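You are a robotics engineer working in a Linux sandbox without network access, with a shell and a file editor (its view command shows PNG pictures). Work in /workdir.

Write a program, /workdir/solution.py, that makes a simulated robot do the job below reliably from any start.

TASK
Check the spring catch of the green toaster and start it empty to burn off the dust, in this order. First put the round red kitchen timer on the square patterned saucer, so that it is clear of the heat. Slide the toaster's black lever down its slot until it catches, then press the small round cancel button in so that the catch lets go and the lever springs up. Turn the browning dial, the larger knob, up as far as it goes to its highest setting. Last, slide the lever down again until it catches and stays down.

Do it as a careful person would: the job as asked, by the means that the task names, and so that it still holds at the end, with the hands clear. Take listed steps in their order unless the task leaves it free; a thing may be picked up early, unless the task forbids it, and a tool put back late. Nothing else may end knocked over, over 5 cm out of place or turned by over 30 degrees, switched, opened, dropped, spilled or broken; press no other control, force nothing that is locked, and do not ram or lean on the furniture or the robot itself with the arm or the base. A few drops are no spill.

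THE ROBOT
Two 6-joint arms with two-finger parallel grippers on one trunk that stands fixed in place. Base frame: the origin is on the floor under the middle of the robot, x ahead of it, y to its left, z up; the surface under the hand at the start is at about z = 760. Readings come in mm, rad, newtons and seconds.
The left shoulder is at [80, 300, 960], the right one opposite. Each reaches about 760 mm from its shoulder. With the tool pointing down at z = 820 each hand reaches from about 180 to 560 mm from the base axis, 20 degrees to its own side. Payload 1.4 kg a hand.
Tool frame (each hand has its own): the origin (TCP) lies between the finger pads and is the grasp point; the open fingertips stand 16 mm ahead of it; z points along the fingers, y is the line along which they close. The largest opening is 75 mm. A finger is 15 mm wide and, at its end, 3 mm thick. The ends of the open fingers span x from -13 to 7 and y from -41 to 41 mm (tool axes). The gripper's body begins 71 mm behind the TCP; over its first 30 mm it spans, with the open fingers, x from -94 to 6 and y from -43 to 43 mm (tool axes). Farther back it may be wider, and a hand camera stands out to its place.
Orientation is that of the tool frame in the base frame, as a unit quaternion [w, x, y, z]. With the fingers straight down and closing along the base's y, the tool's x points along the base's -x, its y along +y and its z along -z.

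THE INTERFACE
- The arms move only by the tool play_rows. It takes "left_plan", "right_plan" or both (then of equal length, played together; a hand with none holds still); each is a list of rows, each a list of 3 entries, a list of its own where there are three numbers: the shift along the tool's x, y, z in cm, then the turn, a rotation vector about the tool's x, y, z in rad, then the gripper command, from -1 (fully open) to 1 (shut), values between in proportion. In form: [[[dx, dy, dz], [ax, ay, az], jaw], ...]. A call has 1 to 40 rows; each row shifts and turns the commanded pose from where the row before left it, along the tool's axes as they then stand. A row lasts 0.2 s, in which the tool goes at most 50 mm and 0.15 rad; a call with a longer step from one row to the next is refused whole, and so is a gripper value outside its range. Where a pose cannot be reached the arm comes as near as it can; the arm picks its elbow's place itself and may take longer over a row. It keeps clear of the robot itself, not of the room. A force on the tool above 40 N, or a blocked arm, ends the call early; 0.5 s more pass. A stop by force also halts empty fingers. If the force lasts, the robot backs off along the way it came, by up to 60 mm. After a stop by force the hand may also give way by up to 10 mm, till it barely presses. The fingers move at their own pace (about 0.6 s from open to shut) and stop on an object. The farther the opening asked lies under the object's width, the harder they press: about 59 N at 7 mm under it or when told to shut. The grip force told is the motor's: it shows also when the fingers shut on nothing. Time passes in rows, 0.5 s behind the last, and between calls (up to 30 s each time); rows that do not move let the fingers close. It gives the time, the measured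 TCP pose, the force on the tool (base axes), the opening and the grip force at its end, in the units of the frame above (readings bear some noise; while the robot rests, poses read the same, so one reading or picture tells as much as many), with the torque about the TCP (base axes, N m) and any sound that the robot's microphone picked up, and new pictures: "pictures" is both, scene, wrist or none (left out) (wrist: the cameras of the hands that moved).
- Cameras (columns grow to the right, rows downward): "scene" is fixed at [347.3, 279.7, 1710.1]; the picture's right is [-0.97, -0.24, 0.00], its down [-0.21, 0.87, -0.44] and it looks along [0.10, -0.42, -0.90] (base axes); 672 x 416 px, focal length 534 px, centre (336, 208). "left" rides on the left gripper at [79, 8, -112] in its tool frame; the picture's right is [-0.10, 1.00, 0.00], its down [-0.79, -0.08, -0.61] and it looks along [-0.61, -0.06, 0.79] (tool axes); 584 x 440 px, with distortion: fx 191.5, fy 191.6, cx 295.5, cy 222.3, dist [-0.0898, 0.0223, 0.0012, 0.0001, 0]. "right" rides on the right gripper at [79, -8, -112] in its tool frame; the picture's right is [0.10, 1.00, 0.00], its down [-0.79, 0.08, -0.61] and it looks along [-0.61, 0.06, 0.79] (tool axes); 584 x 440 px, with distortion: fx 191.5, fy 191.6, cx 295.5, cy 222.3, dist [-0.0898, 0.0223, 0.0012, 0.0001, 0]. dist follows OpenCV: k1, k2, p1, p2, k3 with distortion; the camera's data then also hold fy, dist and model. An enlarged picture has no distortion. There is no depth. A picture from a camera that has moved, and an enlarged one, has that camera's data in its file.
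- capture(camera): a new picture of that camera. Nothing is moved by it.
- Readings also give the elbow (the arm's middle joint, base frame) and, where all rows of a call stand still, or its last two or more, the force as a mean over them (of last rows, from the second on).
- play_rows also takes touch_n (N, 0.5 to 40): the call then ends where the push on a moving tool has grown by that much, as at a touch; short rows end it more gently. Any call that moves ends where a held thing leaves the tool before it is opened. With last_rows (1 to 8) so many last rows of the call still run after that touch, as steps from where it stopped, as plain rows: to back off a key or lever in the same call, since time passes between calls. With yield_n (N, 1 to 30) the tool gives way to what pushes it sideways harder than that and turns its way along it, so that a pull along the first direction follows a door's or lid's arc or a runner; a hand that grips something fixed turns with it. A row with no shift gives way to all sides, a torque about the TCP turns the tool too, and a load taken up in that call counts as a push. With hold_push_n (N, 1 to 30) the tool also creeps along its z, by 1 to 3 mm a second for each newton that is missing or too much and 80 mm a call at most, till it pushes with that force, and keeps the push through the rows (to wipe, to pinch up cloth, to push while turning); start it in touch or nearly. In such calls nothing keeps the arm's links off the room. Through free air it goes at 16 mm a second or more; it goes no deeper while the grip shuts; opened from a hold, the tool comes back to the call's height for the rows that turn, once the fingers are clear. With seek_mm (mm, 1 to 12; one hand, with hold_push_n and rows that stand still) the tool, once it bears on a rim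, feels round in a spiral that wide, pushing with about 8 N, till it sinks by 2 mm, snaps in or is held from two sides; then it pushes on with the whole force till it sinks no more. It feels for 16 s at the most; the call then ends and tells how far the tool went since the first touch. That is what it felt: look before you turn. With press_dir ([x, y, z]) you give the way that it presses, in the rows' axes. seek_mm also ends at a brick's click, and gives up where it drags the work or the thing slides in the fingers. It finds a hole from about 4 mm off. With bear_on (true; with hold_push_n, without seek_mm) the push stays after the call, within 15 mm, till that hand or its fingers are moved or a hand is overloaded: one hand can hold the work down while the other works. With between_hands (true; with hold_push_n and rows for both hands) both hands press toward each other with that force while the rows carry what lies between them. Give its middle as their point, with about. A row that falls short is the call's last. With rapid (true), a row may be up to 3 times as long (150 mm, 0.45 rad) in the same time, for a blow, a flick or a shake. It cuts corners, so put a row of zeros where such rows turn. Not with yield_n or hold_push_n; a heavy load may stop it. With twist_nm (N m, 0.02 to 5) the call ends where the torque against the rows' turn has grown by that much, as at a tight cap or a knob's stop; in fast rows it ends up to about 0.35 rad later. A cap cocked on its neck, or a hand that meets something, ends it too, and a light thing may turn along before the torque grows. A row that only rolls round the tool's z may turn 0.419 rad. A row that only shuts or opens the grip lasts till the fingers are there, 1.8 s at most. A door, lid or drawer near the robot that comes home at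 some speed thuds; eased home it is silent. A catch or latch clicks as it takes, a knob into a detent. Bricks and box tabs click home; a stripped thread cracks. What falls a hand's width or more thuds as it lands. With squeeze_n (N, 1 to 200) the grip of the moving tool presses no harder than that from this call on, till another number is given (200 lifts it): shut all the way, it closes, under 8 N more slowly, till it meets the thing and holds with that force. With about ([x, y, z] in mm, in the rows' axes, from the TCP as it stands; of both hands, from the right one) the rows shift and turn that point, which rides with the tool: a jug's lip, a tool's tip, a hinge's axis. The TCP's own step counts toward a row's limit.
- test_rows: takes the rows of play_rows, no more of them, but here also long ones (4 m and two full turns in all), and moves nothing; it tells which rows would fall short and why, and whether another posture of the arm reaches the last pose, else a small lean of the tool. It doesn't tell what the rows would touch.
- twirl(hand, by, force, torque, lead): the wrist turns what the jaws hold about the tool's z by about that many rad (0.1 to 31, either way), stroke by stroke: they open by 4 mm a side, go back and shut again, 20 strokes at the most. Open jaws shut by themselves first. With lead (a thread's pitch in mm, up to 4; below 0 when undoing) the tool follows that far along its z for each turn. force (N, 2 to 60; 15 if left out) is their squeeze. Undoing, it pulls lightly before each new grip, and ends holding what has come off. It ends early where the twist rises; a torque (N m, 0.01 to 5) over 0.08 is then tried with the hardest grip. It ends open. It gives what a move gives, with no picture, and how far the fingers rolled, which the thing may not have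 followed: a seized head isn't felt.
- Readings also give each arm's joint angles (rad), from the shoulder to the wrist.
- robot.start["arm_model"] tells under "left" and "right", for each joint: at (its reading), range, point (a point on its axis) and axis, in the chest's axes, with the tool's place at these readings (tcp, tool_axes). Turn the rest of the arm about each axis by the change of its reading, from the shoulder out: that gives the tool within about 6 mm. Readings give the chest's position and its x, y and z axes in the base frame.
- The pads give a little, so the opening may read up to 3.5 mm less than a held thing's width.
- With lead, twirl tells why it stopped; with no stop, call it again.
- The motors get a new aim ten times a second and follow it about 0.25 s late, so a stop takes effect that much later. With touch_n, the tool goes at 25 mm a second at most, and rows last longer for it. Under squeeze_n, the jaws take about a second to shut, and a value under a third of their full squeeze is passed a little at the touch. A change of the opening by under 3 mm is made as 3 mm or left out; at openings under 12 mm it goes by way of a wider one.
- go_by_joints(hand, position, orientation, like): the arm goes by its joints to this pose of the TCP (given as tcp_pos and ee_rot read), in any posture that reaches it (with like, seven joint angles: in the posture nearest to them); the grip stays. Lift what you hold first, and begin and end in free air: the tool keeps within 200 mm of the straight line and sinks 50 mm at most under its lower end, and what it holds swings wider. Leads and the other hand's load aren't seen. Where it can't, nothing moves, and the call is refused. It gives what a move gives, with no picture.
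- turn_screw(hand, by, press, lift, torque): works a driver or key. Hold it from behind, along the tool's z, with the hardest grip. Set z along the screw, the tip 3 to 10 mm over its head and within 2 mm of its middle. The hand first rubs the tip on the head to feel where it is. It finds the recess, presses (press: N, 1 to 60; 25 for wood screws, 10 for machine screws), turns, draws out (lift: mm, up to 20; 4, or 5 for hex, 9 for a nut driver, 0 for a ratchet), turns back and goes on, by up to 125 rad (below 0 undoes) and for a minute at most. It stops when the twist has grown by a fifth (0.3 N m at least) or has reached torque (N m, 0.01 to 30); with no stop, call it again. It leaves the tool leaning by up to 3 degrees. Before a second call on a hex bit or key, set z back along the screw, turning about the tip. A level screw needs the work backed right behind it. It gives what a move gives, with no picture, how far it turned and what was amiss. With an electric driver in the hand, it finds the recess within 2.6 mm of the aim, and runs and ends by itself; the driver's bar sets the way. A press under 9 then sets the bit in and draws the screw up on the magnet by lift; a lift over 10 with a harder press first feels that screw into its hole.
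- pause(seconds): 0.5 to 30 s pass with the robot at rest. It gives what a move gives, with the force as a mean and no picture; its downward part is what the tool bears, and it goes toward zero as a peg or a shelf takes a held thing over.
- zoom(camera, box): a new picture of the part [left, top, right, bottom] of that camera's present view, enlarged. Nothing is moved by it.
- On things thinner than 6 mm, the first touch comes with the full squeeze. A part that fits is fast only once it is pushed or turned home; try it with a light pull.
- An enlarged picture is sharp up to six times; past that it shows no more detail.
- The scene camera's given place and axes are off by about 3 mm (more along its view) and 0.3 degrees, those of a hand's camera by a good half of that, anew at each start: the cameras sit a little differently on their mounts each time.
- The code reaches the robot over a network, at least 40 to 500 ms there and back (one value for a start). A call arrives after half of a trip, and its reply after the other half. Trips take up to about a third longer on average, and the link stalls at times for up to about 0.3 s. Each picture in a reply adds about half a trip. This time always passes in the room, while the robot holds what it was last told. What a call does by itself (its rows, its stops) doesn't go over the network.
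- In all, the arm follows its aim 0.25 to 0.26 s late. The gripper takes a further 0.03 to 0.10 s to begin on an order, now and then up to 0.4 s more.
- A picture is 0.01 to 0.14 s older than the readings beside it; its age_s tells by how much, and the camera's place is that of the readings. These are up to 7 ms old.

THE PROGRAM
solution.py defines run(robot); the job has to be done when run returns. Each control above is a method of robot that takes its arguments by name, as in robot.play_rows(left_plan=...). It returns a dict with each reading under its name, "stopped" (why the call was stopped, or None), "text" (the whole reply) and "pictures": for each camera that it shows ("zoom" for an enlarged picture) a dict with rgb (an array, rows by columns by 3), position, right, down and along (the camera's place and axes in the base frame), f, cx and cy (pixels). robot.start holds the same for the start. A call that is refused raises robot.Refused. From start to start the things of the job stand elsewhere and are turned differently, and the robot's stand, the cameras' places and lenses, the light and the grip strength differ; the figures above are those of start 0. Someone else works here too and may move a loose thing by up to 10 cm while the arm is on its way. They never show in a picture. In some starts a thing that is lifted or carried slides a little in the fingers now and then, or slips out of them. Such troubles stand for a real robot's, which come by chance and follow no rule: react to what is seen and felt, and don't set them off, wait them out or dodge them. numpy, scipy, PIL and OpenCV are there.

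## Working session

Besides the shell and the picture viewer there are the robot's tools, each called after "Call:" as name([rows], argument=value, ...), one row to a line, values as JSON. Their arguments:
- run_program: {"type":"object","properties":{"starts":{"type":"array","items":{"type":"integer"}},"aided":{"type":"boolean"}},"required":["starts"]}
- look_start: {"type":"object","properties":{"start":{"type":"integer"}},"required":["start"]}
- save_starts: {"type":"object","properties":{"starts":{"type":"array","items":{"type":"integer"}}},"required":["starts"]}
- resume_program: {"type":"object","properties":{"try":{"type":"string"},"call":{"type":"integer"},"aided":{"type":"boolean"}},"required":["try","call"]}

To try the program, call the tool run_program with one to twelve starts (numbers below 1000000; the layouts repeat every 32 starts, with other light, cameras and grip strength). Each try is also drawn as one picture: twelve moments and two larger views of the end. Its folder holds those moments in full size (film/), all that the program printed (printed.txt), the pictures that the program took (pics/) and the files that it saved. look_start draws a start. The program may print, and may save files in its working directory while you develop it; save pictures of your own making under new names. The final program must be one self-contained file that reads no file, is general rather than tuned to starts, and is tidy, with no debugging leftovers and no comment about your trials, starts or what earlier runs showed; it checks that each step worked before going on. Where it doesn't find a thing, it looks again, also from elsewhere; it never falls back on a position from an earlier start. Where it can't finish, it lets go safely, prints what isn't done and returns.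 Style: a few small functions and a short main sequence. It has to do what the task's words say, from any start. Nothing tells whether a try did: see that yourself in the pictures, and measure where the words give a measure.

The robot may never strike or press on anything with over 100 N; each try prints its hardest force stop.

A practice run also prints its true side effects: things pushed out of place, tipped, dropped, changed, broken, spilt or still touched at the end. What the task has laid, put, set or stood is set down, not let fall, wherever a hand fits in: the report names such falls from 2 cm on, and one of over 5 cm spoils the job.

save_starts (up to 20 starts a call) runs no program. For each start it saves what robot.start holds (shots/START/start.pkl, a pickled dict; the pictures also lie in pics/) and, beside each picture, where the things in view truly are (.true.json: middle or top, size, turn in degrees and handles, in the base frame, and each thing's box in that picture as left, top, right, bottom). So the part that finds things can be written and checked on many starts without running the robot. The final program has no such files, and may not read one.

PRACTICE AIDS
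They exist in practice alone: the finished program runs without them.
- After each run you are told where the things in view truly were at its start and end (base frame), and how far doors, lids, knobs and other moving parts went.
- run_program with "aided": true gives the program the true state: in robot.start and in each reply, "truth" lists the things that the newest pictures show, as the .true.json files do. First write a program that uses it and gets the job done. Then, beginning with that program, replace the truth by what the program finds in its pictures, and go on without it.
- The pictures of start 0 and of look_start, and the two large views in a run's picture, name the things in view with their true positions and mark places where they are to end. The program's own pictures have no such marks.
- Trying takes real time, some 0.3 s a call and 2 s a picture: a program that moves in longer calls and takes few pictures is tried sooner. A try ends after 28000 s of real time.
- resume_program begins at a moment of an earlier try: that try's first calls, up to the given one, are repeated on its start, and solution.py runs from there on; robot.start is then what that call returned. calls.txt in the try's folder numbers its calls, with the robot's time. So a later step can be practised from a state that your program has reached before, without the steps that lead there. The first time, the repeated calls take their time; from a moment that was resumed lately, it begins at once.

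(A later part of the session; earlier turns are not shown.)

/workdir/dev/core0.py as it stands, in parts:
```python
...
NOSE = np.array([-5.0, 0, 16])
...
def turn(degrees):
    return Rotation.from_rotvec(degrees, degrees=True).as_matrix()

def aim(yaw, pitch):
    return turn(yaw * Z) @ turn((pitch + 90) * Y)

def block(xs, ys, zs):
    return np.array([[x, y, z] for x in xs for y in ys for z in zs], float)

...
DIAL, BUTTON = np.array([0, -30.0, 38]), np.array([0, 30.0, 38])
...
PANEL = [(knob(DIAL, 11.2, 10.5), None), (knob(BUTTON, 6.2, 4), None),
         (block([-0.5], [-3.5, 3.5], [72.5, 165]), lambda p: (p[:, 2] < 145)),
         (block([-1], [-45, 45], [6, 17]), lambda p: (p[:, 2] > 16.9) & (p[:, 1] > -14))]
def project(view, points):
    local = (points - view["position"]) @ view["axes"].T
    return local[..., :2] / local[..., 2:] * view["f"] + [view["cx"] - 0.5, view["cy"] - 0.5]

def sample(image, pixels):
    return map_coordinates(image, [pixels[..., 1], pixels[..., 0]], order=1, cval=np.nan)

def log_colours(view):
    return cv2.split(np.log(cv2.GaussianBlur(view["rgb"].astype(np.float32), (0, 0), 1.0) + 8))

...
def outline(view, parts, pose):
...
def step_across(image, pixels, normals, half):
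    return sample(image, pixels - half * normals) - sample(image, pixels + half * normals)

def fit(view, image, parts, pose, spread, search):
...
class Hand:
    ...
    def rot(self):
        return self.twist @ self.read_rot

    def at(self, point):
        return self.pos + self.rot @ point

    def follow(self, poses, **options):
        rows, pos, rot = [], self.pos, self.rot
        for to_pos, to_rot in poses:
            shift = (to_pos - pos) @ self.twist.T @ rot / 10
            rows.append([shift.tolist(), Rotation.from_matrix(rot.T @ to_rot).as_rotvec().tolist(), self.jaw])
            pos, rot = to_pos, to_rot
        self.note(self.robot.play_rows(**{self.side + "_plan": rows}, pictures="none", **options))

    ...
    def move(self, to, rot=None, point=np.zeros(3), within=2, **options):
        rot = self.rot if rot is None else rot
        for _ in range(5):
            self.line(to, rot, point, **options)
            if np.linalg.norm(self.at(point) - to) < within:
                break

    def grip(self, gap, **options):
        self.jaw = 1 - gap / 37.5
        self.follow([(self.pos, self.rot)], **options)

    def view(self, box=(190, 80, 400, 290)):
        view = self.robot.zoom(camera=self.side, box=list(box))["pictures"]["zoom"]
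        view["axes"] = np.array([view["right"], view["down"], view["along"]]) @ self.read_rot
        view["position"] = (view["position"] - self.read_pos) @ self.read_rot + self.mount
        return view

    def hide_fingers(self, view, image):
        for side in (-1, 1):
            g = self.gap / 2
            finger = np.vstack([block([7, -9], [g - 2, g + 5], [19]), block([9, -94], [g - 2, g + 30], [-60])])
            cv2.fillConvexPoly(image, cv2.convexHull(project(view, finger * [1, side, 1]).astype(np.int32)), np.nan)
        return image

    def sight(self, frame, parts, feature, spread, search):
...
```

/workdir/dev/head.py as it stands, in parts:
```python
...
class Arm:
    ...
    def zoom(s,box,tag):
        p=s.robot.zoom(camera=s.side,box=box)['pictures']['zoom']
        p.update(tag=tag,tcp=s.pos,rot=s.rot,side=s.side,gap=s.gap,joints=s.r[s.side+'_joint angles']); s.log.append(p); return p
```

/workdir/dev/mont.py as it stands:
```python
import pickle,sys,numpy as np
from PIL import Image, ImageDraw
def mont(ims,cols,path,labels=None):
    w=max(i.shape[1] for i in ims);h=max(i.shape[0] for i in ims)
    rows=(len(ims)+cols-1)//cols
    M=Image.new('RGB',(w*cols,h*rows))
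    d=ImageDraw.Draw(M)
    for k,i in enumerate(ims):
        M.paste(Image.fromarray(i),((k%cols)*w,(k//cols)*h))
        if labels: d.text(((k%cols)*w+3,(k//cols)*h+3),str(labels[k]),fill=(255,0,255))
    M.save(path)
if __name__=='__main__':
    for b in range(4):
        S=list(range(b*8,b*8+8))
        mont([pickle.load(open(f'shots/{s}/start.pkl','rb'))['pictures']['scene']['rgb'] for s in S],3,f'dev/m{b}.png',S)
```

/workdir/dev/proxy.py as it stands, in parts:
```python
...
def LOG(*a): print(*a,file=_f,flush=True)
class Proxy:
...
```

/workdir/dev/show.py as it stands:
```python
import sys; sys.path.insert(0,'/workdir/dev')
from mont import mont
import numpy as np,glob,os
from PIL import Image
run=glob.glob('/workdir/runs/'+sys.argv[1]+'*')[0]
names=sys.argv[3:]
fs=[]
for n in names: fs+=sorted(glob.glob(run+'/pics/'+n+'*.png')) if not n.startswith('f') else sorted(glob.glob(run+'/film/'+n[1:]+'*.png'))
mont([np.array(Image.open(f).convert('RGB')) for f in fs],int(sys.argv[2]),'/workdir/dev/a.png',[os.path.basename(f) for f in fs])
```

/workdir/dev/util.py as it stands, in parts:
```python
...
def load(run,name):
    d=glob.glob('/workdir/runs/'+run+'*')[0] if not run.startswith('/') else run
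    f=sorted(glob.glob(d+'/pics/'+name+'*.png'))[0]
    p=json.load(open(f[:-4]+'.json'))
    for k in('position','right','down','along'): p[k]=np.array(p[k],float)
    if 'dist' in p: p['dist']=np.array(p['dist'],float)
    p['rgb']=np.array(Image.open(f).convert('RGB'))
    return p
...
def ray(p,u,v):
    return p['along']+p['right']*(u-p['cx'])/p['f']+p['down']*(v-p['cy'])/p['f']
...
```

```bash
cd /workdir; grep -v "^left\|^chest" runs/006_start0/log.txt | sed 's/tim=.*tilt=2//' | cut -c1-260; python3 dev/show.py 006 4 '*zoom'; python3 -c "
from PIL import Image
i=Image.open('/workdir/dev/a.png'); i.resize((i.width*2//3,i.height*2//3)).save('/workdir/dev/a.png')"
```

```text
1 t2.6 r 10 [ 458.7 -129.7  911.2] F [-1.  -1.4  2. ] gap 75.0 lev=-0.0 btn=-0.0 dial=100.0 T=[692.0, -130.0, 855.0] 
2 zoom right lev=-0.0 btn=-0.0 dial=100.0 T=[692.0, -130.0, 855.0] 
sight [ -2.6  -7.6 -13.5  -0.3   1.8   1.8] [ 93.2 100.  100.  100. ] total [ -2.6  -7.6 -13.5] [-0.3  1.8  1.8]
3 t4.2 r 4 [ 500.3 -119.4  960.8] F [-4.8 -2.7 -0.5] gap 0.0 lev=-0.0 btn=-0.0 dial=100.0 T=[692.0, -130.0, 855.0] 
4 t4.9 r 1 [ 503.9 -122.8  966.3] F [-4.8 -1.9 -3.2] gap 0.0 lev=-0.0 btn=-0.0 dial=100.0 T=[692.0, -130.0, 855.0] 
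5 zoom right lev=-0.0 btn=-0.0 dial=100.0 T=[692.0, -130.0, 855.0] 
sight [-0.2  3.7 -0.5  0.  -0.   0.4] [  0.    0.  100.    0.   89.1] total [ -2.8  -3.9 -14. ] [-0.3  1.8  2.2]
6 t6.0 r 2 [ 532.8 -128.8  961.1] F [-6.5 -2.2 -0.5] gap 0.0 lev=-0.0 btn=-0.0 dial=100.0 T=[692.0, -130.0, 855.0] 
7 t6.8 r 1 [ 536.7 -125.6  963.3] F [-6.5 -2.6 -1.1] gap 0.0 lev=-0.0 btn=-0.0 dial=100.0 T=[692.0, -130.0, 855.0] 
8 t7.5 r 1 [ 536.6 -125.7  963.3] F [-3.1 -1.1 -1.3] gap 0.0 lev=-0.0 btn=-0.0 dial=100.0 T=[692.0, -130.0, 855.0] 
9 t8.3 r 1 [ 535.4 -126.4  961.3] F [-1.3 -0.6 -2.6] gap 0.0 lev=-0.0 btn=-0.0 dial=100.0 T=[692.0, -130.0, 855.0] 
10 t9.4 r 3 [ 536.6 -125.7  954.5] F [0.5 1.4 2.8] gap 0.0 lev=-0.0 btn=-0.0 dial=100.0 T=[692.0, -130.0, 855.0] 
chin [-12.6   0.5 167.7] [ 0.3 -0.2  0.2]
11 t10.6 r 3 [ 539.5 -124.1  949.9] F [-0.5 -0.1  4.6] gap 0.0 lev=-0.0 btn=-0.0 dial=100.0 T=[692.0, -130.0, 855.0] 
chin [ -9.5   2.2 163.4] [ 0.9 -1.5  0.1]
12 t11.8 r 3 [ 540.9 -123.6  948.9] F [-5.9 -3.9  3.5] gap 0.0 lev=-0.0 btn=-0.0 dial=100.0 T=[692.0, -130.0, 855.0] 
chin [ -7.9   2.7 162.5] [ 1.  -2.4 -0.2]
13 t12.9 r 3 [ 541.4 -124.5  948.4] F [-1.3  0.9  5.7] gap 0.0 lev=-0.0 btn=-0.0 dial=100.0 T=[692.0, -130.0, 855.0] 
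chin [ -7.4   1.8 162. ] [ 1.1 -2.3 -0.3]
14 t14.1 r 3 [ 539.6 -125.1  945.1] F [-1.3 -1.2  6. ] gap 0.0 lev=3.0 btn=-0.0 dial=100.0 T=[692.0, -130.0, 855.0] 
chin [ -9.3   1.1 158.6] [ 0.8 -1.8 -0.3]
15 zoom right lev=3.0 btn=-0.0 dial=100.0 T=[692.0, -130.0, 855.0] 
16 t15.3 r 3 [ 538.1 -125.2  939.7] F [-0.2  0.6  7.3] gap 0.0 lev=7.8 btn=-0.0 dial=100.0 T=[692.0, -130.0, 855.0] 
chin [-10.9   1.  153.1] [ 0.5 -1.1 -0.1]
17 t16.5 r 3 [ 537.  -124.9  935.3] F [0.2 1.1 9.3] gap 0.0 lev=12.0 btn=-0.0 dial=100.0 T=[692.0, -130.0, 855.0] 
chin [-12.1   1.3 148.7] [ 0.4 -1.   0.1]
18 t17.6 r 3 [ 535.3 -126.7  925.6] F [-1.  -0.4 10. ] gap 0.0 lev=21.6 btn=-0.0 dial=100.0 T=[692.0, -130.0, 855.0] 
chin [-13.9  -0.6 138.9] [ 0.1 -0.4 -0.2]
19 t18.6 r 2 [ 535.4 -126.4  919. ] F [-2.3  0.7 11.3] gap 0.0 lev=27.4 btn=-0.0 dial=100.0 T=[692.0, -130.0, 855.0] 
chin [-13.7  -0.2 132.3] [ 0.4 -0.7 -0.1]
20 zoom right lev=27.8 btn=-0.0 dial=100.0 T=[692.0, -130.0, 855.0] 
21 t19.6 r 2 [ 535.4 -125.1  910.6] F [-3.4 -0.7 12.6] gap 0.0 lev=35.8 btn=-0.0 dial=100.0 T=[692.0, -130.0, 855.0] 
chin [-13.8   1.1 123.9] [ 0.3 -0.6  0.2]
22 t20.6 r 2 [ 535.1 -125.2  903.4] F [-3.7  0.1 13.2] gap 0.0 lev=42.4 btn=-0.0 dial=100.0 T=[692.0, -130.0, 855.0] 
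chin [-14.1   1.  116.7] [ 0.3 -0.4 -0.1]
23 t21.5 r 2 [ 535.  -124.4  895.2] F [-6.3  0.1 12.5] gap 0.0 lev=50.6 btn=-0.0 dial=100.0 T=[692.0, -130.0, 855.0] 
chin [-14.1   1.8 108.5] [ 0.3 -0.7  0.3]
24 t22.7 r 3 [ 533.  -126.9  871.1] F [-0.2 -0.2  9.1] gap 0.0 lev=75.2 btn=-0.0 dial=100.0 T=[692.0, -130.0, 855.0] 
chin [-16.4  -0.9  84.2] [-0.6  0.6  0.1]
25 t23.9 r 3 [ 539.3 -129.   870.2] F [-4.  -2.  11.3] gap 0.0 lev=75.4 btn=-0.0 dial=100.0 T=[692.0, -130.0, 855.0] 
chin [-9.7 -2.9 83.7] [ 0.5 -1.5 -0.8]
clock: 23.9
right_tcp_pos: [539.3, -129.0, 870.2]
right_ee_rot: [0.487, 0.026, 0.873, -0.006]
right_contact_force: [-4.0, -2.0, 11.3]
right_ft_torque: [-0.02, -0.02, 0.12]
right_finger_gap: 0.0
right_grasp_force: 40.7
right_joint angles: [0.452, 0.483, 0.0, 1.995, -0.297, 1.986, 0.293]
right_elbow: [189.1, -238.0, 1193.9]
right joints allow a turn about the tool's z of: [1.745, -2.443]
26 t24.8 r 2 [ 533.9 -133.2  872.3] F [-0.9  0.4  5.2] gap 0.0 lev=75.2 btn=-0.0 dial=100.0 T=[692.0, -130.0, 855.0] 
27 t26.2 r 4 [ 469.  -136.3  874.9] F [ 6.2  3.2 -1.1] gap 0.0 lev=75.4 btn=-0.0 dial=100.0 T=[692.0, -130.0, 855.0] 
28 t27.3 r 3 [ 491.  -126.5  915.6] F [ 3.7  3.7 -1.2] gap 0.0 lev=75.4 btn=-0.0 dial=100.0 T=[692.0, -130.0, 855.0] 
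29 zoom right lev=75.4 btn=-0.0 dial=100.0 T=[692.0, -130.0, 855.0] 
30 t29.0 r 5 [496.3 -95.4 848.2] F [-0.3 -1.1  2.3] gap 0.0 lev=75.4 btn=-0.0 dial=100.0 T=[692.0, -130.0, 855.0] 
31 t29.7 r 1 [493.6 -96.3 838.3] F [-2.  -3.4  1.7] gap 0.0 lev=75.4 btn=-0.0 dial=100.0 T=[692.0, -130.0, 855.0] 
32 t30.7 r 2 [515.6 -94.4 835.4] F [-6.6 -2.6  2.1] gap 0.0 lev=75.4 btn=-0.0 dial=100.0 T=[692.0, -130.0, 855.0] 
33 t31.4 r 1 [518.3 -97.  835.6] F [-4.6 -2.   0.5] gap 0.0 lev=75.4 btn=-0.0 dial=100.0 T=[692.0, -130.0, 855.0] 
34 zoom right lev=75.4 btn=-0.0 dial=100.0 T=[692.0, -130.0, 855.0] 
sight [ 2.2 -2.9  0.3 -0.2  0.1  0.7] [ 96.6 100.  100. ] total [ -0.6  -6.8 -13.7] [-0.5  1.9  2.9]
35 t32.5 r 2 [520.8 -94.6 811.1] F [-3.7 -2.3  2.3] gap 0.0 lev=75.4 btn=-0.0 dial=100.0 T=[692.0, -130.0, 855.0] 
36 t33.3 r 1 [524.6 -92.1 814.1] F [-3.5 -0.9  1.3] gap 0.0 lev=75.4 btn=-0.0 dial=100.0 T=[692.0, -130.0, 855.0] 
37 t34.0 r 1 [525.2 -93.2 814.3] F [-1.1 -0.6  1.2] gap 0.0 lev=75.4 btn=-0.0 dial=100.0 T=[692.0, -130.0, 855.0] 
38 t34.8 r 1 [525.  -92.7 814.2] F [-0.7 -0.2  0. ] gap 0.0 lev=75.4 btn=-0.0 dial=100.0 T=[692.0, -130.0, 855.0] 
39 t35.5 r 1 [525.  -92.8 814.1] F [0.6 0.2 1.3] gap 0.0 lev=75.4 btn=-0.0 dial=100.0 T=[692.0, -130.0, 855.0] 
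40 zoom right lev=75.4 btn=-0.0 dial=100.0 T=[692.0, -130.0, 855.0] 
41 t36.9 r 3 [525.1 -93.7 811.9] F [-3.4  0.   2.6] gap 0.0 lev=75.4 btn=-0.0 dial=100.0 T=[692.0, -130.0, 855.0] 
nose [-16.4  29.5  33.6]
42 t38.0 r 3 [529.9 -93.2 813.2] F [-3.4 -1.6  1.4] gap 0.0 lev=75.4 btn=-0.0 dial=100.0 T=[692.0, -130.0, 855.0] 
nose [-11.6  30.   35. ]
43 t39.2 r 3 [532.4 -92.7 813.2] F [-4.1 -1.3  1.3] gap 0.0 lev=75.4 btn=-0.0 dial=100.0 T=[692.0, -130.0, 855.0] 
nose [-9.1 30.5 35. ]
44 t40.3 r 3 [533.3 -92.4 810.3] F [-5.5 -2.1  1.8] gap 0.0 lev=75.4 btn=0.3 dial=100.0 T=[692.0, -130.0, 855.0] 
nose [-8.3 30.8 31.9]
45 t41.5 r 3 [537.3 -72.1 826.6] F [-1.9  0.7  1.1] gap 0.1 lev=-0.0 btn=-0.0 dial=100.0 T=[693.0, -131.0, 855.0]  heard: pop, click stops so far: 1, the hardest at 40 N stopped in row 3 (right hand): the force on the tool passed its limit at 40 N (the reading
nose [-4.1 51.8 49. ]
46 zoom right lev=-0.0 btn=-0.0 dial=100.0 T=[693.0, -131.0, 855.0] 
47 t42.7 r 3 [498.8 -97.5 811.1] F [ 3.7  4.1 -2.4] gap 0.0 lev=-0.0 btn=-0.0 dial=100.0 T=[693.0, -131.0, 855.0]  stops so far: 1, the hardest at 40 N
48 t43.5 r 1 [502.6 -98.4 822.4] F [ 5.1  3.3 -3. ] gap 0.0 lev=-0.0 btn=-0.0 dial=100.0 T=[693.0, -131.0, 855.0]  stops so far: 1, the hardest at 40 N
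49 zoom right lev=-0.0 btn=-0.0 dial=100.0 T=[693.0, -131.0, 855.0] 
```

View /workdir/dev/a.png

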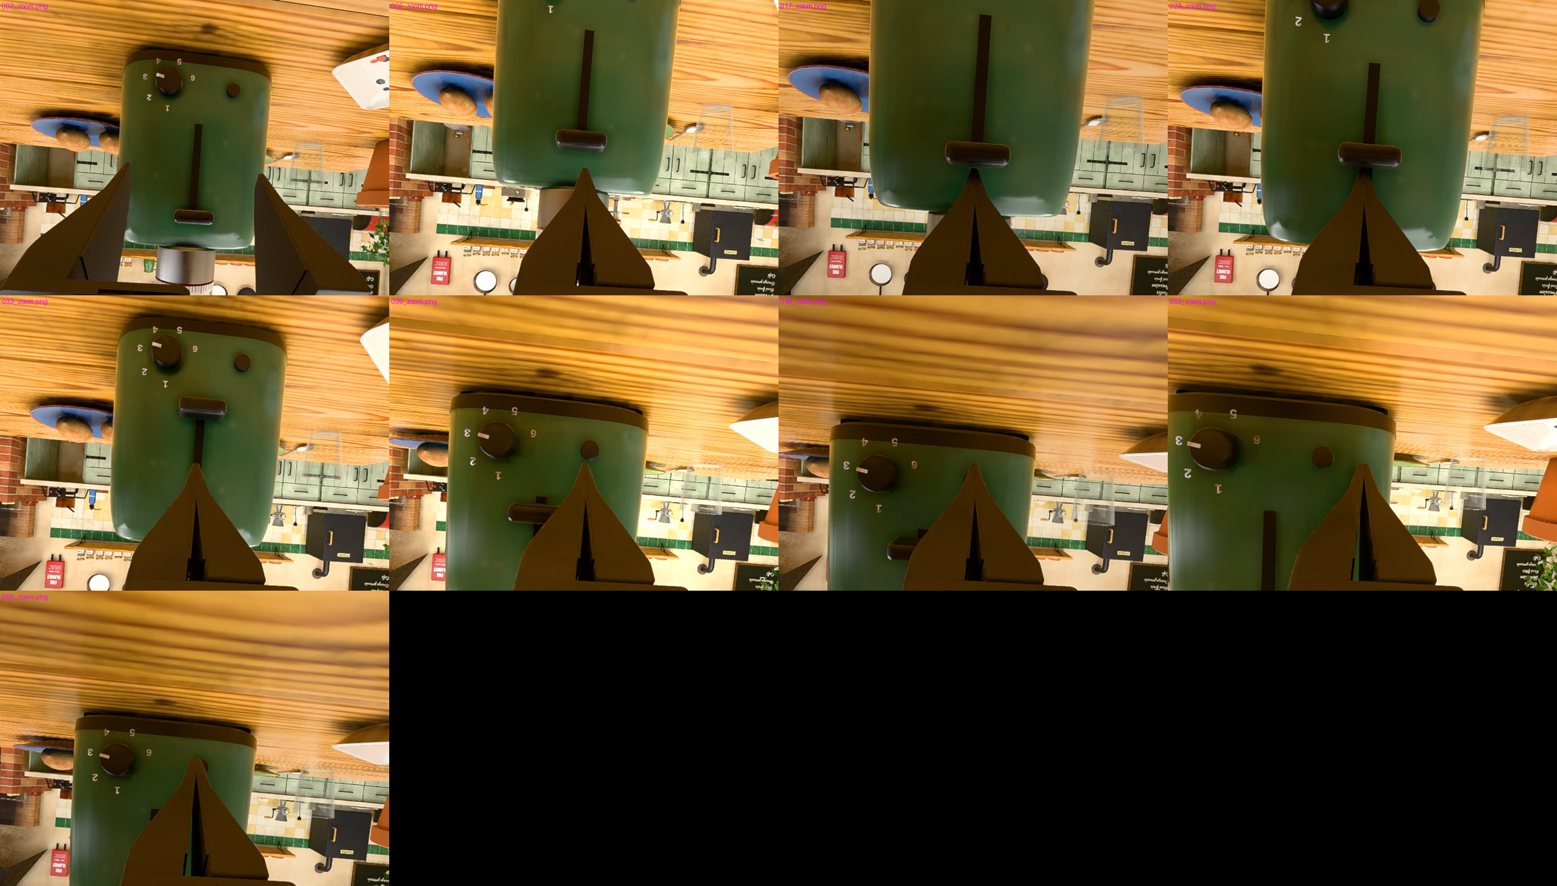

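```bash
cd /workdir; cat > dev/t6.py <<'E'
import sys,pickle; sys.path.insert(0,'dev')
import util as U
from core0 import *
from mont import mont
np.set_printoptions(precision=1,suppress=True,linewidth=200)
# finger outline from scene zoom 042 (tool rolled 90)
p=U.load('004','042'); R=Rotation.from_quat([0.354,0.615,0.609,0.354]).as_matrix(); T=np.array([452.1,0.2,1097.1])
def tool(u,v,y):
    r=U.ray(p,u,v)@R; o=(p['position']-T)@R; return o+r*(y-o[1])/r[1]
up=np.sign(R[2,1])
P=np.array([tool(u,v,up*y) for u,v,y in [(212,277,1),(205,260,1),(240,200,2),(265,150,4),(278,110,8),(280,75,15),(279,47,25),(305,40,25),(362,228,25),(290,255,10),(318,22,30),(383,243,40),(508,340,8),(520,310,8),(562,322,8),(550,362,8)]])
print(P-P[0]+[4.5,P[0][1],16])
def tips(G,g=37.5):
    x1,t0,x2,t1,x3,i0=G
    f=np.vstack([block([x1,-5],[g+i0,g+t0],[16]),block([x2,x3],[g+i0],[0]),block([x2],[g+t1],[0])])
    return [(f*[1,s,1],lambda p:p[:,2]>2) for s in(-1,1)]
V=[]
for s in [0,3,7,8,11,14,16,24]:
    d=pickle.load(open(f'runs/005_start{s}/log.pkl','rb'))
    v=[p for p in d['log'] if p['tag']=='tips'][0]
    v['axes']=np.array([v['right'],v['down'],v['along']])@v['rot']; v['position']=(v['position']-v['tcp'])@v['rot']; V.append(v)
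def dark(v): return -log_colours(v)[0]
from scipy.optimize import minimize
G=np.array([4.5,2.5,6,8,-20,0])
ims=[dark(v) for v in V]
def score(G,M):
    s=0
    for v,im,m in zip(V,ims,M):
        rim,n,_=outline(v,tips(G),lambda p:p-m); s+=step_across(im,project(v,rim-m),n,1.0).mean()
    return -s
for it in range(4):
    M=np.array([fit(v,im,tips(G),lambda x,p:p-x,np.full(3,3.),15)[0] for v,im in zip(V,ims)])
    mean=M.mean(0); print(G.round(2).tolist(),'mean',mean); M-=mean
    G=minimize(score,G,args=(M,),method='Powell',options=dict(xtol=.02,ftol=1e-4)).x
out=[]
for v,im in zip(V,ims):
    m,sup=fit(v,im,tips(G),lambda x,p:p-x,np.full(3,3.),15); print(m,m@v['axes'].T,sup)
    rim,n,_=outline(v,tips(G),lambda p:p-m); I=cv2.resize(v['rgb'],None,fx=2,fy=2)
    for u in project(v,rim-m): cv2.circle(I,tuple(np.round(u*2+.5).astype(int).tolist()),1,(0,255,255))
    out.append(np.hstack([I[400:640,220:440],I[400:640,740:960]]))
mont(out,4,'dev/a.png')
E
python3 dev/t6.py
```

```text
[[   4.5    1.    16. ]
 [  -4.9    1.    17. ]
 [ -30.4    2.    -6.9]
 [ -52.4    4.   -25.4]
 [ -70.     8.   -37. ]
 [ -84.9   15.   -42.4]
 [ -94.4   25.   -44.8]
 [ -94.7   25.   -58.1]
 [  10.7   25.   -55.2]
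 [   7.9   10.   -21.3]
 [ -99.8   30.   -66.2]
 [  27.1   40.   -59.5]
 [  75.6    8.  -105.1]
 [  63.2    8.  -115.3]
 [  74.2    8.  -131.7]
 [  90.9    8.  -119.8]]
[4.5, 2.5, 6.0, 8.0, -20.0, 0.0] mean [-1.8  0.   2.1]
[5.84, 3.39, 4.83, 7.19, -18.88, 0.65] mean [ 0.  -0.1 -0. ]
[5.85, 3.39, 4.86, 7.13, -18.92, 0.65] mean [ 0.  -0.1 -0. ]
[5.85, 3.4, 4.87, 7.11, -18.93, 0.65] mean [ 0.  -0.1 -0. ]
[ 2.2  0.4 -2.4] [ 0.6 -0.3 -3.2] [1. 1.]
[ 1.9  1.9 -1.9] [ 2.  -0.2 -2.5] [1. 1.]
[-1.1 -0.4  0.6] [-0.5  0.5  1.2] [1. 1.]
[-0.6 -1.5  2.4] [-1.6 -1.1  2.2] [1. 1.]
[-0.7  0.1 -1. ] [ 0.   1.1 -0.4] [1. 1.]
[-2.6 -1.3  1. ] [-1.6  1.4  2.3] [1. 1.]
[ 2.9 -0.4 -1.9] [-0.1 -1.2 -3.3] [1. 1.]
[-1.9  0.2  2.8] [ 0.  -0.2  3.4] [1. 1.]
```

View /workdir/dev/a.png

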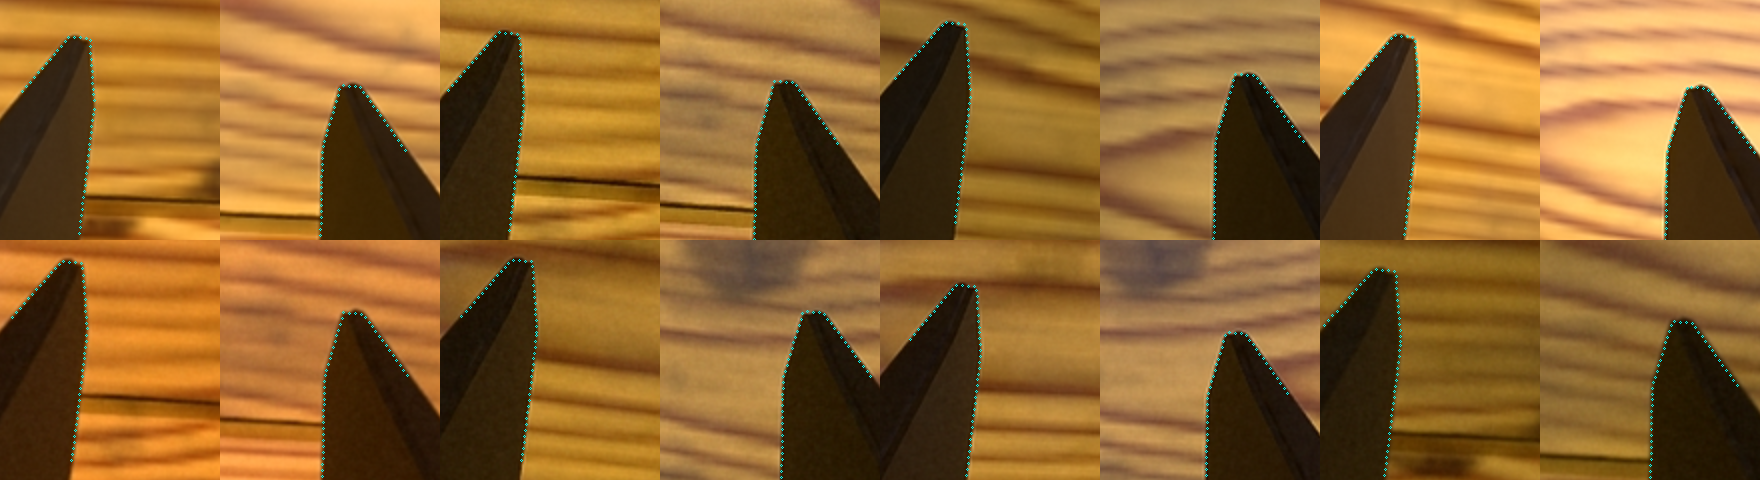

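```bash
cd /workdir; cat > dev/t7.py <<'E'
import sys,json; sys.path.insert(0,'dev')
from core0 import *
def stretch(sy,P,th):
    r=np.hypot(P[0]-60,P[1]-sy)-20; t=np.radians(th)
    return np.hypot(r-240.5*np.cos(t)+43.4*np.sin(t),P[2]-960+240.5*np.sin(t)+43.4*np.cos(t))
def mx(sy,P,L=506): 
    ok=[th for th in range(0,70) if stretch(sy,P,th)<L]; return max(ok) if ok else -1
for s in range(32):
    T={t['name']:t for t in json.load(open(f'shots/{s}/pics/000_scene.true.json'))['things']}
    a=np.array(T['kitchen timer']['centre'])+[0,0,10]; b=np.array(T['square patterned saucer']['centre'])+[0,0,25]
    c=np.array(T['toaster']['centre'])+[-135+15,85-15,0]; u=(b-[60,-300,0])[:2]; u/=np.linalg.norm(u); w=(c-[60,-300,0])[:2]
    print(s,a[:2],b[:2],'L',mx(300,a),mx(300,b),'R',mx(-300,a),mx(-300,b),'corner clear',round(w[0]*u[1]-w[1]*u[0]))
E
python3 dev/t7.py
python3 - <<'E'
s=open('/workdir/dev/core0.py').read()
s=s.replace("    def hide_fingers(","""    def calibrate(self):
        view = self.view((205, 120, 385, 270))
        g = self.gap / 2 + 0.6
        tip = np.vstack([block([5.8, -5], [g, g + 2.8], [16]), block([4.9, -19], [g], [0]), [[4.9, g + 6.5, 0]]])
        tips = [(tip * [1, side, 1], lambda p: p[:, 2] > 2) for side in (-1, 1)]
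        offset, support = fit(view, -log_colours(view)[0], tips, lambda x, p: p - x, np.full(3, 3.0), 15)
        if support.min() > 0.8:
            self.mount = self.mount + offset
        LOG('mount', offset, support)

    def hide_fingers(""")
s=s.replace("box=(190, 80, 400, 290)","box=(185, 70, 405, 290)")
s+='''
def dial_angle(hand, view, frame):
    origin, axes = frame
    angles = np.arange(-55, 305)
    spokes = np.stack([0 * angles, -np.sin(np.radians(angles)), np.cos(np.radians(angles))], 1)
    points = DIAL - 10.5 * X + np.arange(5, 9.1, 1)[:, None, None] * spokes
    light = sample(log_colours(view)[2], project(view, (points @ axes.T + origin - hand.pos) @ hand.rot)).mean(0)
    mark = light > (light.max() + np.median(light)) / 2
    LOG('mark', angles[mark].mean(), mark.sum(), light.max() - np.median(light))
    return angles[mark].mean()
'''
open('/workdir/dev/core0.py','w').write(s)
E
cat > dev/exp.py <<'E'
def run(robot):
    T={t['name']:t for t in robot.start['truth']}
    c=np.array(T['toaster']['centre']); O=np.array([c[0]-135,c[1],760.]); fr=(O,np.eye(3))
    h=Hand(Proxy(robot),'right'); h.calibrate()
    h.move(O+[-85,0,140],aim(0,35),NOSE,8); h.sight(fr,PANEL,not_green,(12,4),75)
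    h.jaw=1-40/37.5
    R=lambda a: turn(a*X)@aim(0,30)
    D=O+DIAL
    h.move(D+[-40,0,10],R(20),NOSE,4); v=h.sight(fr,PANEL,not_green,(4,2),24); dial_angle(h,v,fr)
    for stroke in range(5):
        h.move(D+[-17,0,0]-3*turn(20*X)@Z,R(20),NOSE,2); v=h.sight(fr,PANEL,not_green,(3,2),15); a=dial_angle(h,v,fr)
        h.move(D+[-3,0,0]-3*turn(20*X)@Z,R(20),NOSE,1.5,pace=5); LOG('nose',h.at(NOSE)-D)
        h.grip(0,squeeze_n=15); LOG('nose',h.at(NOSE)-D)
        if stroke==0: h.view(); h.robot.zoom(camera='scene',box=[240,140,340,240])
        p0,r0=h.pos,h.rot
        h.follow([(D+turn(k*X)@(p0-D),turn(k*X)@r0) for k in np.arange(1,11)*4.0]); LOG('nose',h.at(NOSE)-D,Rotation.from_matrix(h.rot@R(0).T).as_rotvec(degrees=True),h.reply['right_ft_torque'])
        h.grip(40); v=h.sight(fr,PANEL,not_green,(3,2),15); dial_angle(h,v,fr); LOG('nose',h.at(NOSE)-D)
        h.move(D+[-17,0,0],None,NOSE,4)
    h.move(O+[-60,0,100],aim(0,35),NOSE,8);h.view()
E
cat dev/core0.py dev/proxy.py dev/exp.py > solution.py
```

```text
0 [ 593. -130.] [533.  71.] L 29 69 R 56 60 corner clear 127
1 [ 643. -130.] [649.  94.] L 17 55 R 46 31 corner clear 113
2 [ 593. -130.] [666. 104.] L 29 52 R 56 23 corner clear 84
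3 [593. -80.] [620. 141.] L 36 65 R 53 29 corner clear 89
4 [ 593. -130.] [503.  48.] L 29 69 R 56 69 corner clear 128
5 [ 593. -130.] [494.  62.] L 29 69 R 56 69 corner clear 144
6 [ 643. -130.] [596.  68.] L 17 64 R 46 48 corner clear 120
7 [ 643. -130.] [702.  54.] L 17 38 R 46 21 corner clear 61
8 [ 643. -130.] [602. 110.] L 17 67 R 46 40 corner clear 148
9 [593. -80.] [577.  96.] L 36 69 R 53 48 corner clear 81
10 [593. -80.] [657. 152.] L 36 57 R 53 9 corner clear 78
11 [593. -80.] [651. 148.] L 36 58 R 53 16 corner clear 78
12 [593. -80.] [679. 150.] L 36 52 R 53 -1 corner clear 66
13 [ 593. -130.] [571.  41.] L 29 67 R 56 57 corner clear 85
14 [643. -80.] [718. 112.] L 26 39 R 43 -1 corner clear 52
15 [ 593. -130.] [609.  85.] L 29 63 R 56 43 corner clear 97
16 [643. -80.] [762. 161.] L 26 28 R 43 -1 corner clear 66
17 [ 643. -130.] [709.  98.] L 17 40 R 46 -1 corner clear 89
18 [643. -80.] [607. 118.] L 26 66 R 43 38 corner clear 111
19 [ 593. -130.] [653.  66.] L 29 51 R 56 35 corner clear 65
20 [ 593. -130.] [681. 118.] L 29 49 R 56 9 corner clear 87
21 [593. -80.] [603. 151.] L 36 69 R 53 32 corner clear 104
22 [ 593. -130.] [639.  87.] L 29 57 R 56 35 corner clear 85
23 [593. -80.] [470. 100.] L 36 69 R 53 67 corner clear 150
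24 [ 593. -130.] [504.  80.] L 29 69 R 56 64 corner clear 151
25 [593. -80.] [590. 145.] L 36 69 R 53 36 corner clear 107
26 [ 593. -130.] [592.  57.] L 29 64 R 56 51 corner clear 86
27 [ 593. -130.] [664.  90.] L 29 51 R 56 27 corner clear 76
28 [ 593. -130.] [574.  61.] L 29 68 R 56 54 corner clear 98
29 [ 593. -130.] [493.  74.] L 29 69 R 56 67 corner clear 153
30 [593. -80.] [604. 138.] L 36 68 R 53 34 corner clear 95
31 [ 593. -130.] [593. 116.] L 29 69 R 56 41 corner clear 126
```

Call:
run_program(starts=[0], aided=true)

```text
start 0: the program ran to its end; ended at 72 s after 70 calls; force stops 0; side effects: none; picture: runs/007_start0/film.png
truly, at the start (base frame, mm): kitchen timer middle [593.0, -130.0, 967.0], turned 91.0 degrees; square patterned saucer middle [533.0, 71.0, 768.0], turned -129.0 degrees; toaster lever middle [661.0, -130.0, 886.0], slid to -0.0 (shut 0.0, open 76.0); toaster cancel button middle [555.0, -100.0, 798.0], slid to -0.0 (shut 0.0, open 2.0); toaster browning dial middle [552.0, -160.0, 798.0], turned to 100.0 degrees (shut 0.0, open 250.0); red napkin middle [470.0, 300.0, 760.0], its own corners [[580.0, 190.0, 760.0], [580.0, 410.0, 760.0], [360.0, 410.0, 760.0], [360.0, 190.0, 760.0]], 100% lying open; dial middle [592.0, -131.0, 997.0], turned to 0.0 degrees (shut 0.0, open 355.0); green napkin middle [471.0, -601.0, 762.0], its own corners [[524.0, -655.0, 760.0], [525.0, -654.0, 761.0], [524.0, -653.0, 761.0], [521.0, -655.0, 762.0]], 26% lying open; toaster middle [692.0, -130.0, 855.0], turned -90.0 degrees; pot of thyme middle [770.0, 290.0, 896.0], turned 77.0 degrees; water jug middle [708.0, -573.0, 840.0], turned -70.0 degrees
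truly, at the end (base frame, mm): kitchen timer middle [593.0, -130.0, 967.0], turned 91.0 degrees; square patterned saucer middle [533.0, 71.0, 768.0], turned -129.0 degrees; toaster lever middle [661.0, -130.0, 886.0], slid to -0.0 (shut 0.0, open 76.0); toaster cancel button middle [555.0, -100.0, 798.0], slid to -0.0 (shut 0.0, open 2.0); toaster browning dial middle [551.0, -160.0, 798.0], turned to 250.0 degrees (shut 0.0, open 250.0); red napkin middle [470.0, 300.0, 760.0], its own corners [[580.0, 190.0, 760.0], [580.0, 410.0, 760.0], [360.0, 410.0, 760.0], [360.0, 190.0, 760.0]], 100% lying open; dial middle [592.0, -130.0, 997.0], turned to 0.0 degrees (shut 0.0, open 355.0); toaster middle [692.0, -130.0, 855.0], turned -90.0 degrees; pot of thyme middle [770.0, 290.0, 896.0], turned 77.0 degrees; bread roll middle [890.0, -285.0, 788.0]
truly, parts that move: toaster lever slides from 0 (shut) to 76 (open) mm: -0 at the start, -0 to -0 on the way, -0 at the end; toaster cancel button slides from 0 (shut) to 2 (open) mm: -0 at the start, -0 to -0 on the way, -0 at the end; toaster browning dial turns from 0 (shut) to 250 (open) degrees: 100 at the start, 100 to 250 on the way, 250 at the end; dial turns from 0 (shut) to 355 (open) degrees: 0 at the start, 0 to 0 on the way, 0 at the end
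```

```bash
cd /workdir; sed 's/tim=.*tilt=.//; s/lev=-0.0 btn=-0.0//; s/T=\[692.0, -130.0, 855.0\]//' runs/007_start0/log.txt | grep -v zoom | cut -c1-170 | sed -n '1,32p;62,200p'
```

```text
mount [ 2.1  0.2 -2.1] [1. 1.]
2 t2.7 r 10 [ 459.2 -129.   911.5] F [0.7 0.4 2.4] gap 75.0  dial=100.0  
sight [  0.5  -7.1 -13.   -0.4   2.1   1.6] [ 92.9 100.  100.  100. ] total [  0.5  -7.1 -13. ] [-0.4  2.1  1.6]
4 t4.5 r 5 [ 498.1 -154.1  822.7] F [-2.8 -0.2  4.9] gap 40.0  dial=100.0  
sight [-1.3  4.7 -1.1 -0.1 -1.8 -1.4] [ 95.6 100.    0.  100. ] total [ -0.8  -2.4 -14. ] [-0.5  0.3  0.1]
mark 98.5 28 2.6782842
6 t5.5 r 2 [ 520.9 -157.9  811.7] F [-3.3 -0.3  1.8] gap 40.0  dial=100.0  
7 t6.4 r 1 [ 525.1 -158.3  812.7] F [-3.8  0.3  0.8] gap 40.0  dial=100.0  
sight [ 0.2 -0.3  1.9  0.3 -0.3 -0.2] [ 98.1 100.    0.  100. ] total [ -0.6  -2.7 -12.1] [-0.2  0.  -0. ]
mark 98.5 22 1.4291255
9 t7.6 r 3 [ 537.9 -158.   810.2] F [-2.5  1.3  0.1] gap 40.0  dial=100.0  
nose [-3.3  0.5 -3.3]
10 t9.6 r 1 [ 538.7 -156.4  810. ] F [-2.3 -0.8  1.8] gap 23.2  dial=100.1  
nose [-2.5  2.3 -3.6]
13 t12.3 r 10 [ 537.2 -157.3  808.9] F [-5.  -1.6  5.7] gap 23.2  dial=138.3  
nose [-4.1  3.3 -3.1] [59.   0.3  0.8] [-0.08, -0.1, 0.09]
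14 t13.3 r 1 [ 537.3 -157.3  809.3] F [-3.2 -0.6  2.9] gap 40.3  dial=138.4  
sight [ 3.1 -0.3  1.6  0.4  1.7  1.3] [ 96.5 100.  100.  100. ] total [  2.5  -3.1 -10.6] [0.2 1.7 1.2]
mark 137.0 23 1.9458613
nose [-1.   3.4 -1.6]
16 t14.1 r 1 [ 521.2 -160.6  802.9] F [ 1.4  0.  -2.1] gap 40.3  dial=138.4  
17 t14.9 r 1 [ 522.9 -161.3  811.6] F [ 2.5  1.2 -4.5] gap 40.3  dial=138.4  
18 t16.8 r 7 [ 517.9 -159.9  806.6] F [ 0.7 -0.8 -2.9] gap 40.3  dial=138.4  
19 t17.6 r 1 [ 521.4 -158.1  809.7] F [-0.2 -0.9 -2.4] gap 40.3  dial=138.4  
sight [-1.2 -2.6 -1.9 -0.2  1.1 -0.9] [ 96.1 100.    0.  100. ] total [  1.3  -5.7 -12.5] [-0.   2.9  0.4]
mark 135.5 24 2.1179738
21 t19.1 r 4 [ 539.1 -152.7  822. ] F [-2.6 -0.5  2.1] gap 40.3  dial=138.4  
22 t20.2 r 3 [ 535.9 -153.3  809.4] F [-4.5 -1.   3.4] gap 40.3  dial=138.4  
23 t21.0 r 1 [ 536.1 -153.8  809.6] F [-0.8  0.2  0.2] gap 40.3  dial=138.4  
24 t21.7 r 1 [ 536.3 -154.9  809.9] F [0.2 1.2 0.1] gap 40.3  dial=138.4  
nose [-3.   0.7 -4.1]
25 t23.7 r 1 [ 536.8 -155.9  809.7] F [0.7 0.4 0. ] gap 23.1  dial=138.4  
45 t45.1 r 7 [ 517.9 -159.5  808.9] F [-0.2  0.  -3.2] gap 40.2  dial=217.0  
46 t45.9 r 1 [ 521.2 -156.6  810.7] F [-1.3 -0.8 -1.9] gap 40.2  dial=217.0  
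sight [-2.3 -1.9 -1.7 -0.1  0.6 -1.4] [ 98. 100.   0. 100.] total [  1.3  -5.6 -12.5] [-0.   2.8  0.2]
mark 220.0 23 1.8116207
48 t47.4 r 4 [ 538.3 -152.9  821.3] F [-5.8 -0.9  3. ] gap 40.2  dial=217.0  
49 t48.5 r 3 [ 535.3 -153.4  809.7] F [-4.9 -0.2  3.4] gap 40.2  dial=217.0  
50 t49.3 r 1 [ 536.5 -154.9  810.1] F [-2.9  0.3  1.3] gap 40.2  dial=217.0  
nose [-2.9  0.8 -3.9]
51 t51.2 r 1 [ 537.  -155.9  810.3] F [-1.3  0.6  1.4] gap 23.2  dial=216.8  
nose [-2.4 -0.3 -3.7]
52 t53.8 r 10 [ 535.5 -155.3  808.4] F [-3.8  0.2  5.6] gap 23.2  dial=250.0   heard: click
nose [-3.9  2.3 -4. ] [59.   0.1  0.3] [-0.22, 0.09, 0.02]
53 t54.7 r 1 [ 537.6 -155.4  810.1] F [-1.3  0.5  3. ] gap 40.0  dial=250.0  
sight [ 3.2  2.1  1.4  0.  -0.6  1.7] [ 96.6 100.  100.  100. ] total [  4.4  -3.5 -11.1] [-0.1  2.3  1.9]
mark 252.5 24 2.3850935
nose [ 1.3  4.7 -0.6]
55 t55.6 r 1 [ 518.7 -159.2  803.1] F [ 1.3  1.7 -0.6] gap 40.0  dial=250.0  
56 t56.5 r 1 [ 518.5 -160.5  808.6] F [ 3.1  0.  -6.2] gap 40.0  dial=250.0  
57 t58.4 r 7 [ 517.3 -159.   810.7] F [-0.9  0.1 -3.4] gap 40.0  dial=250.0  
58 t59.2 r 1 [ 520.  -156.9  811.9] F [-2.9 -2.8  0.9] gap 40.0  dial=250.0  
59 t59.9 r 1 [ 519.2 -156.3  811. ] F [-1.8 -1.3 -0.7] gap 40.0  dial=250.0  
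sight [-2.8 -2.4 -1.  -0.   0.5 -1.4] [ 98. 100.   0. 100.] total [  1.6  -6.  -12.1] [-0.   2.8  0.6]
mark 253.5 26 2.3309824
61 t61.4 r 4 [ 537.4 -152.3  817.1] F [-5.1 -0.3  3.9] gap 40.0  dial=250.0  
62 t62.4 r 2 [ 535.5 -153.8  809.9] F [-3.   0.1  2.7] gap 40.0  dial=250.0  
nose [-3.5  1.5 -3.7]
63 t64.6 r 1 [ 535.6 -155.2  808.8] F [-2.6 -0.8  2.3] gap 23.0  dial=250.0  
nose [-3.4  0.  -4.9]
64 t67.2 r 10 [ 533.7 -152.1  806.5] F [-4.7  0.4  5. ] gap 22.5  dial=250.0  
nose [-5.4  5.3 -5.7] [58.6  0.9  0.3] [-0.21, 0.09, -0.12]
65 t68.2 r 1 [ 534.1 -153.   807.5] F [-3.5  0.9  3.7] gap 40.5  dial=250.0  
sight [ 2.2  2.5  1.2  0.  -0.6  1.2] [ 96.4 100.  100.  100. ] total [  3.9  -3.5 -10.9] [-0.   2.2  1.8]
mark 252.0 23 2.0407724
nose [-2.8  7.2 -3.3]
67 t69.0 r 1 [ 521.  -160.1  802.5] F [ 2.2  0.4 -3.4] gap 40.5  dial=250.0  
68 t69.8 r 1 [ 520.5 -160.4  813. ] F [ 2.   1.6 -4.1] gap 40.5  dial=250.0  
69 t72.3 r 10 [ 474.6 -129.9  873.8] F [-2.1 -3.1 -3. ] gap 40.5  dial=250.0  
```

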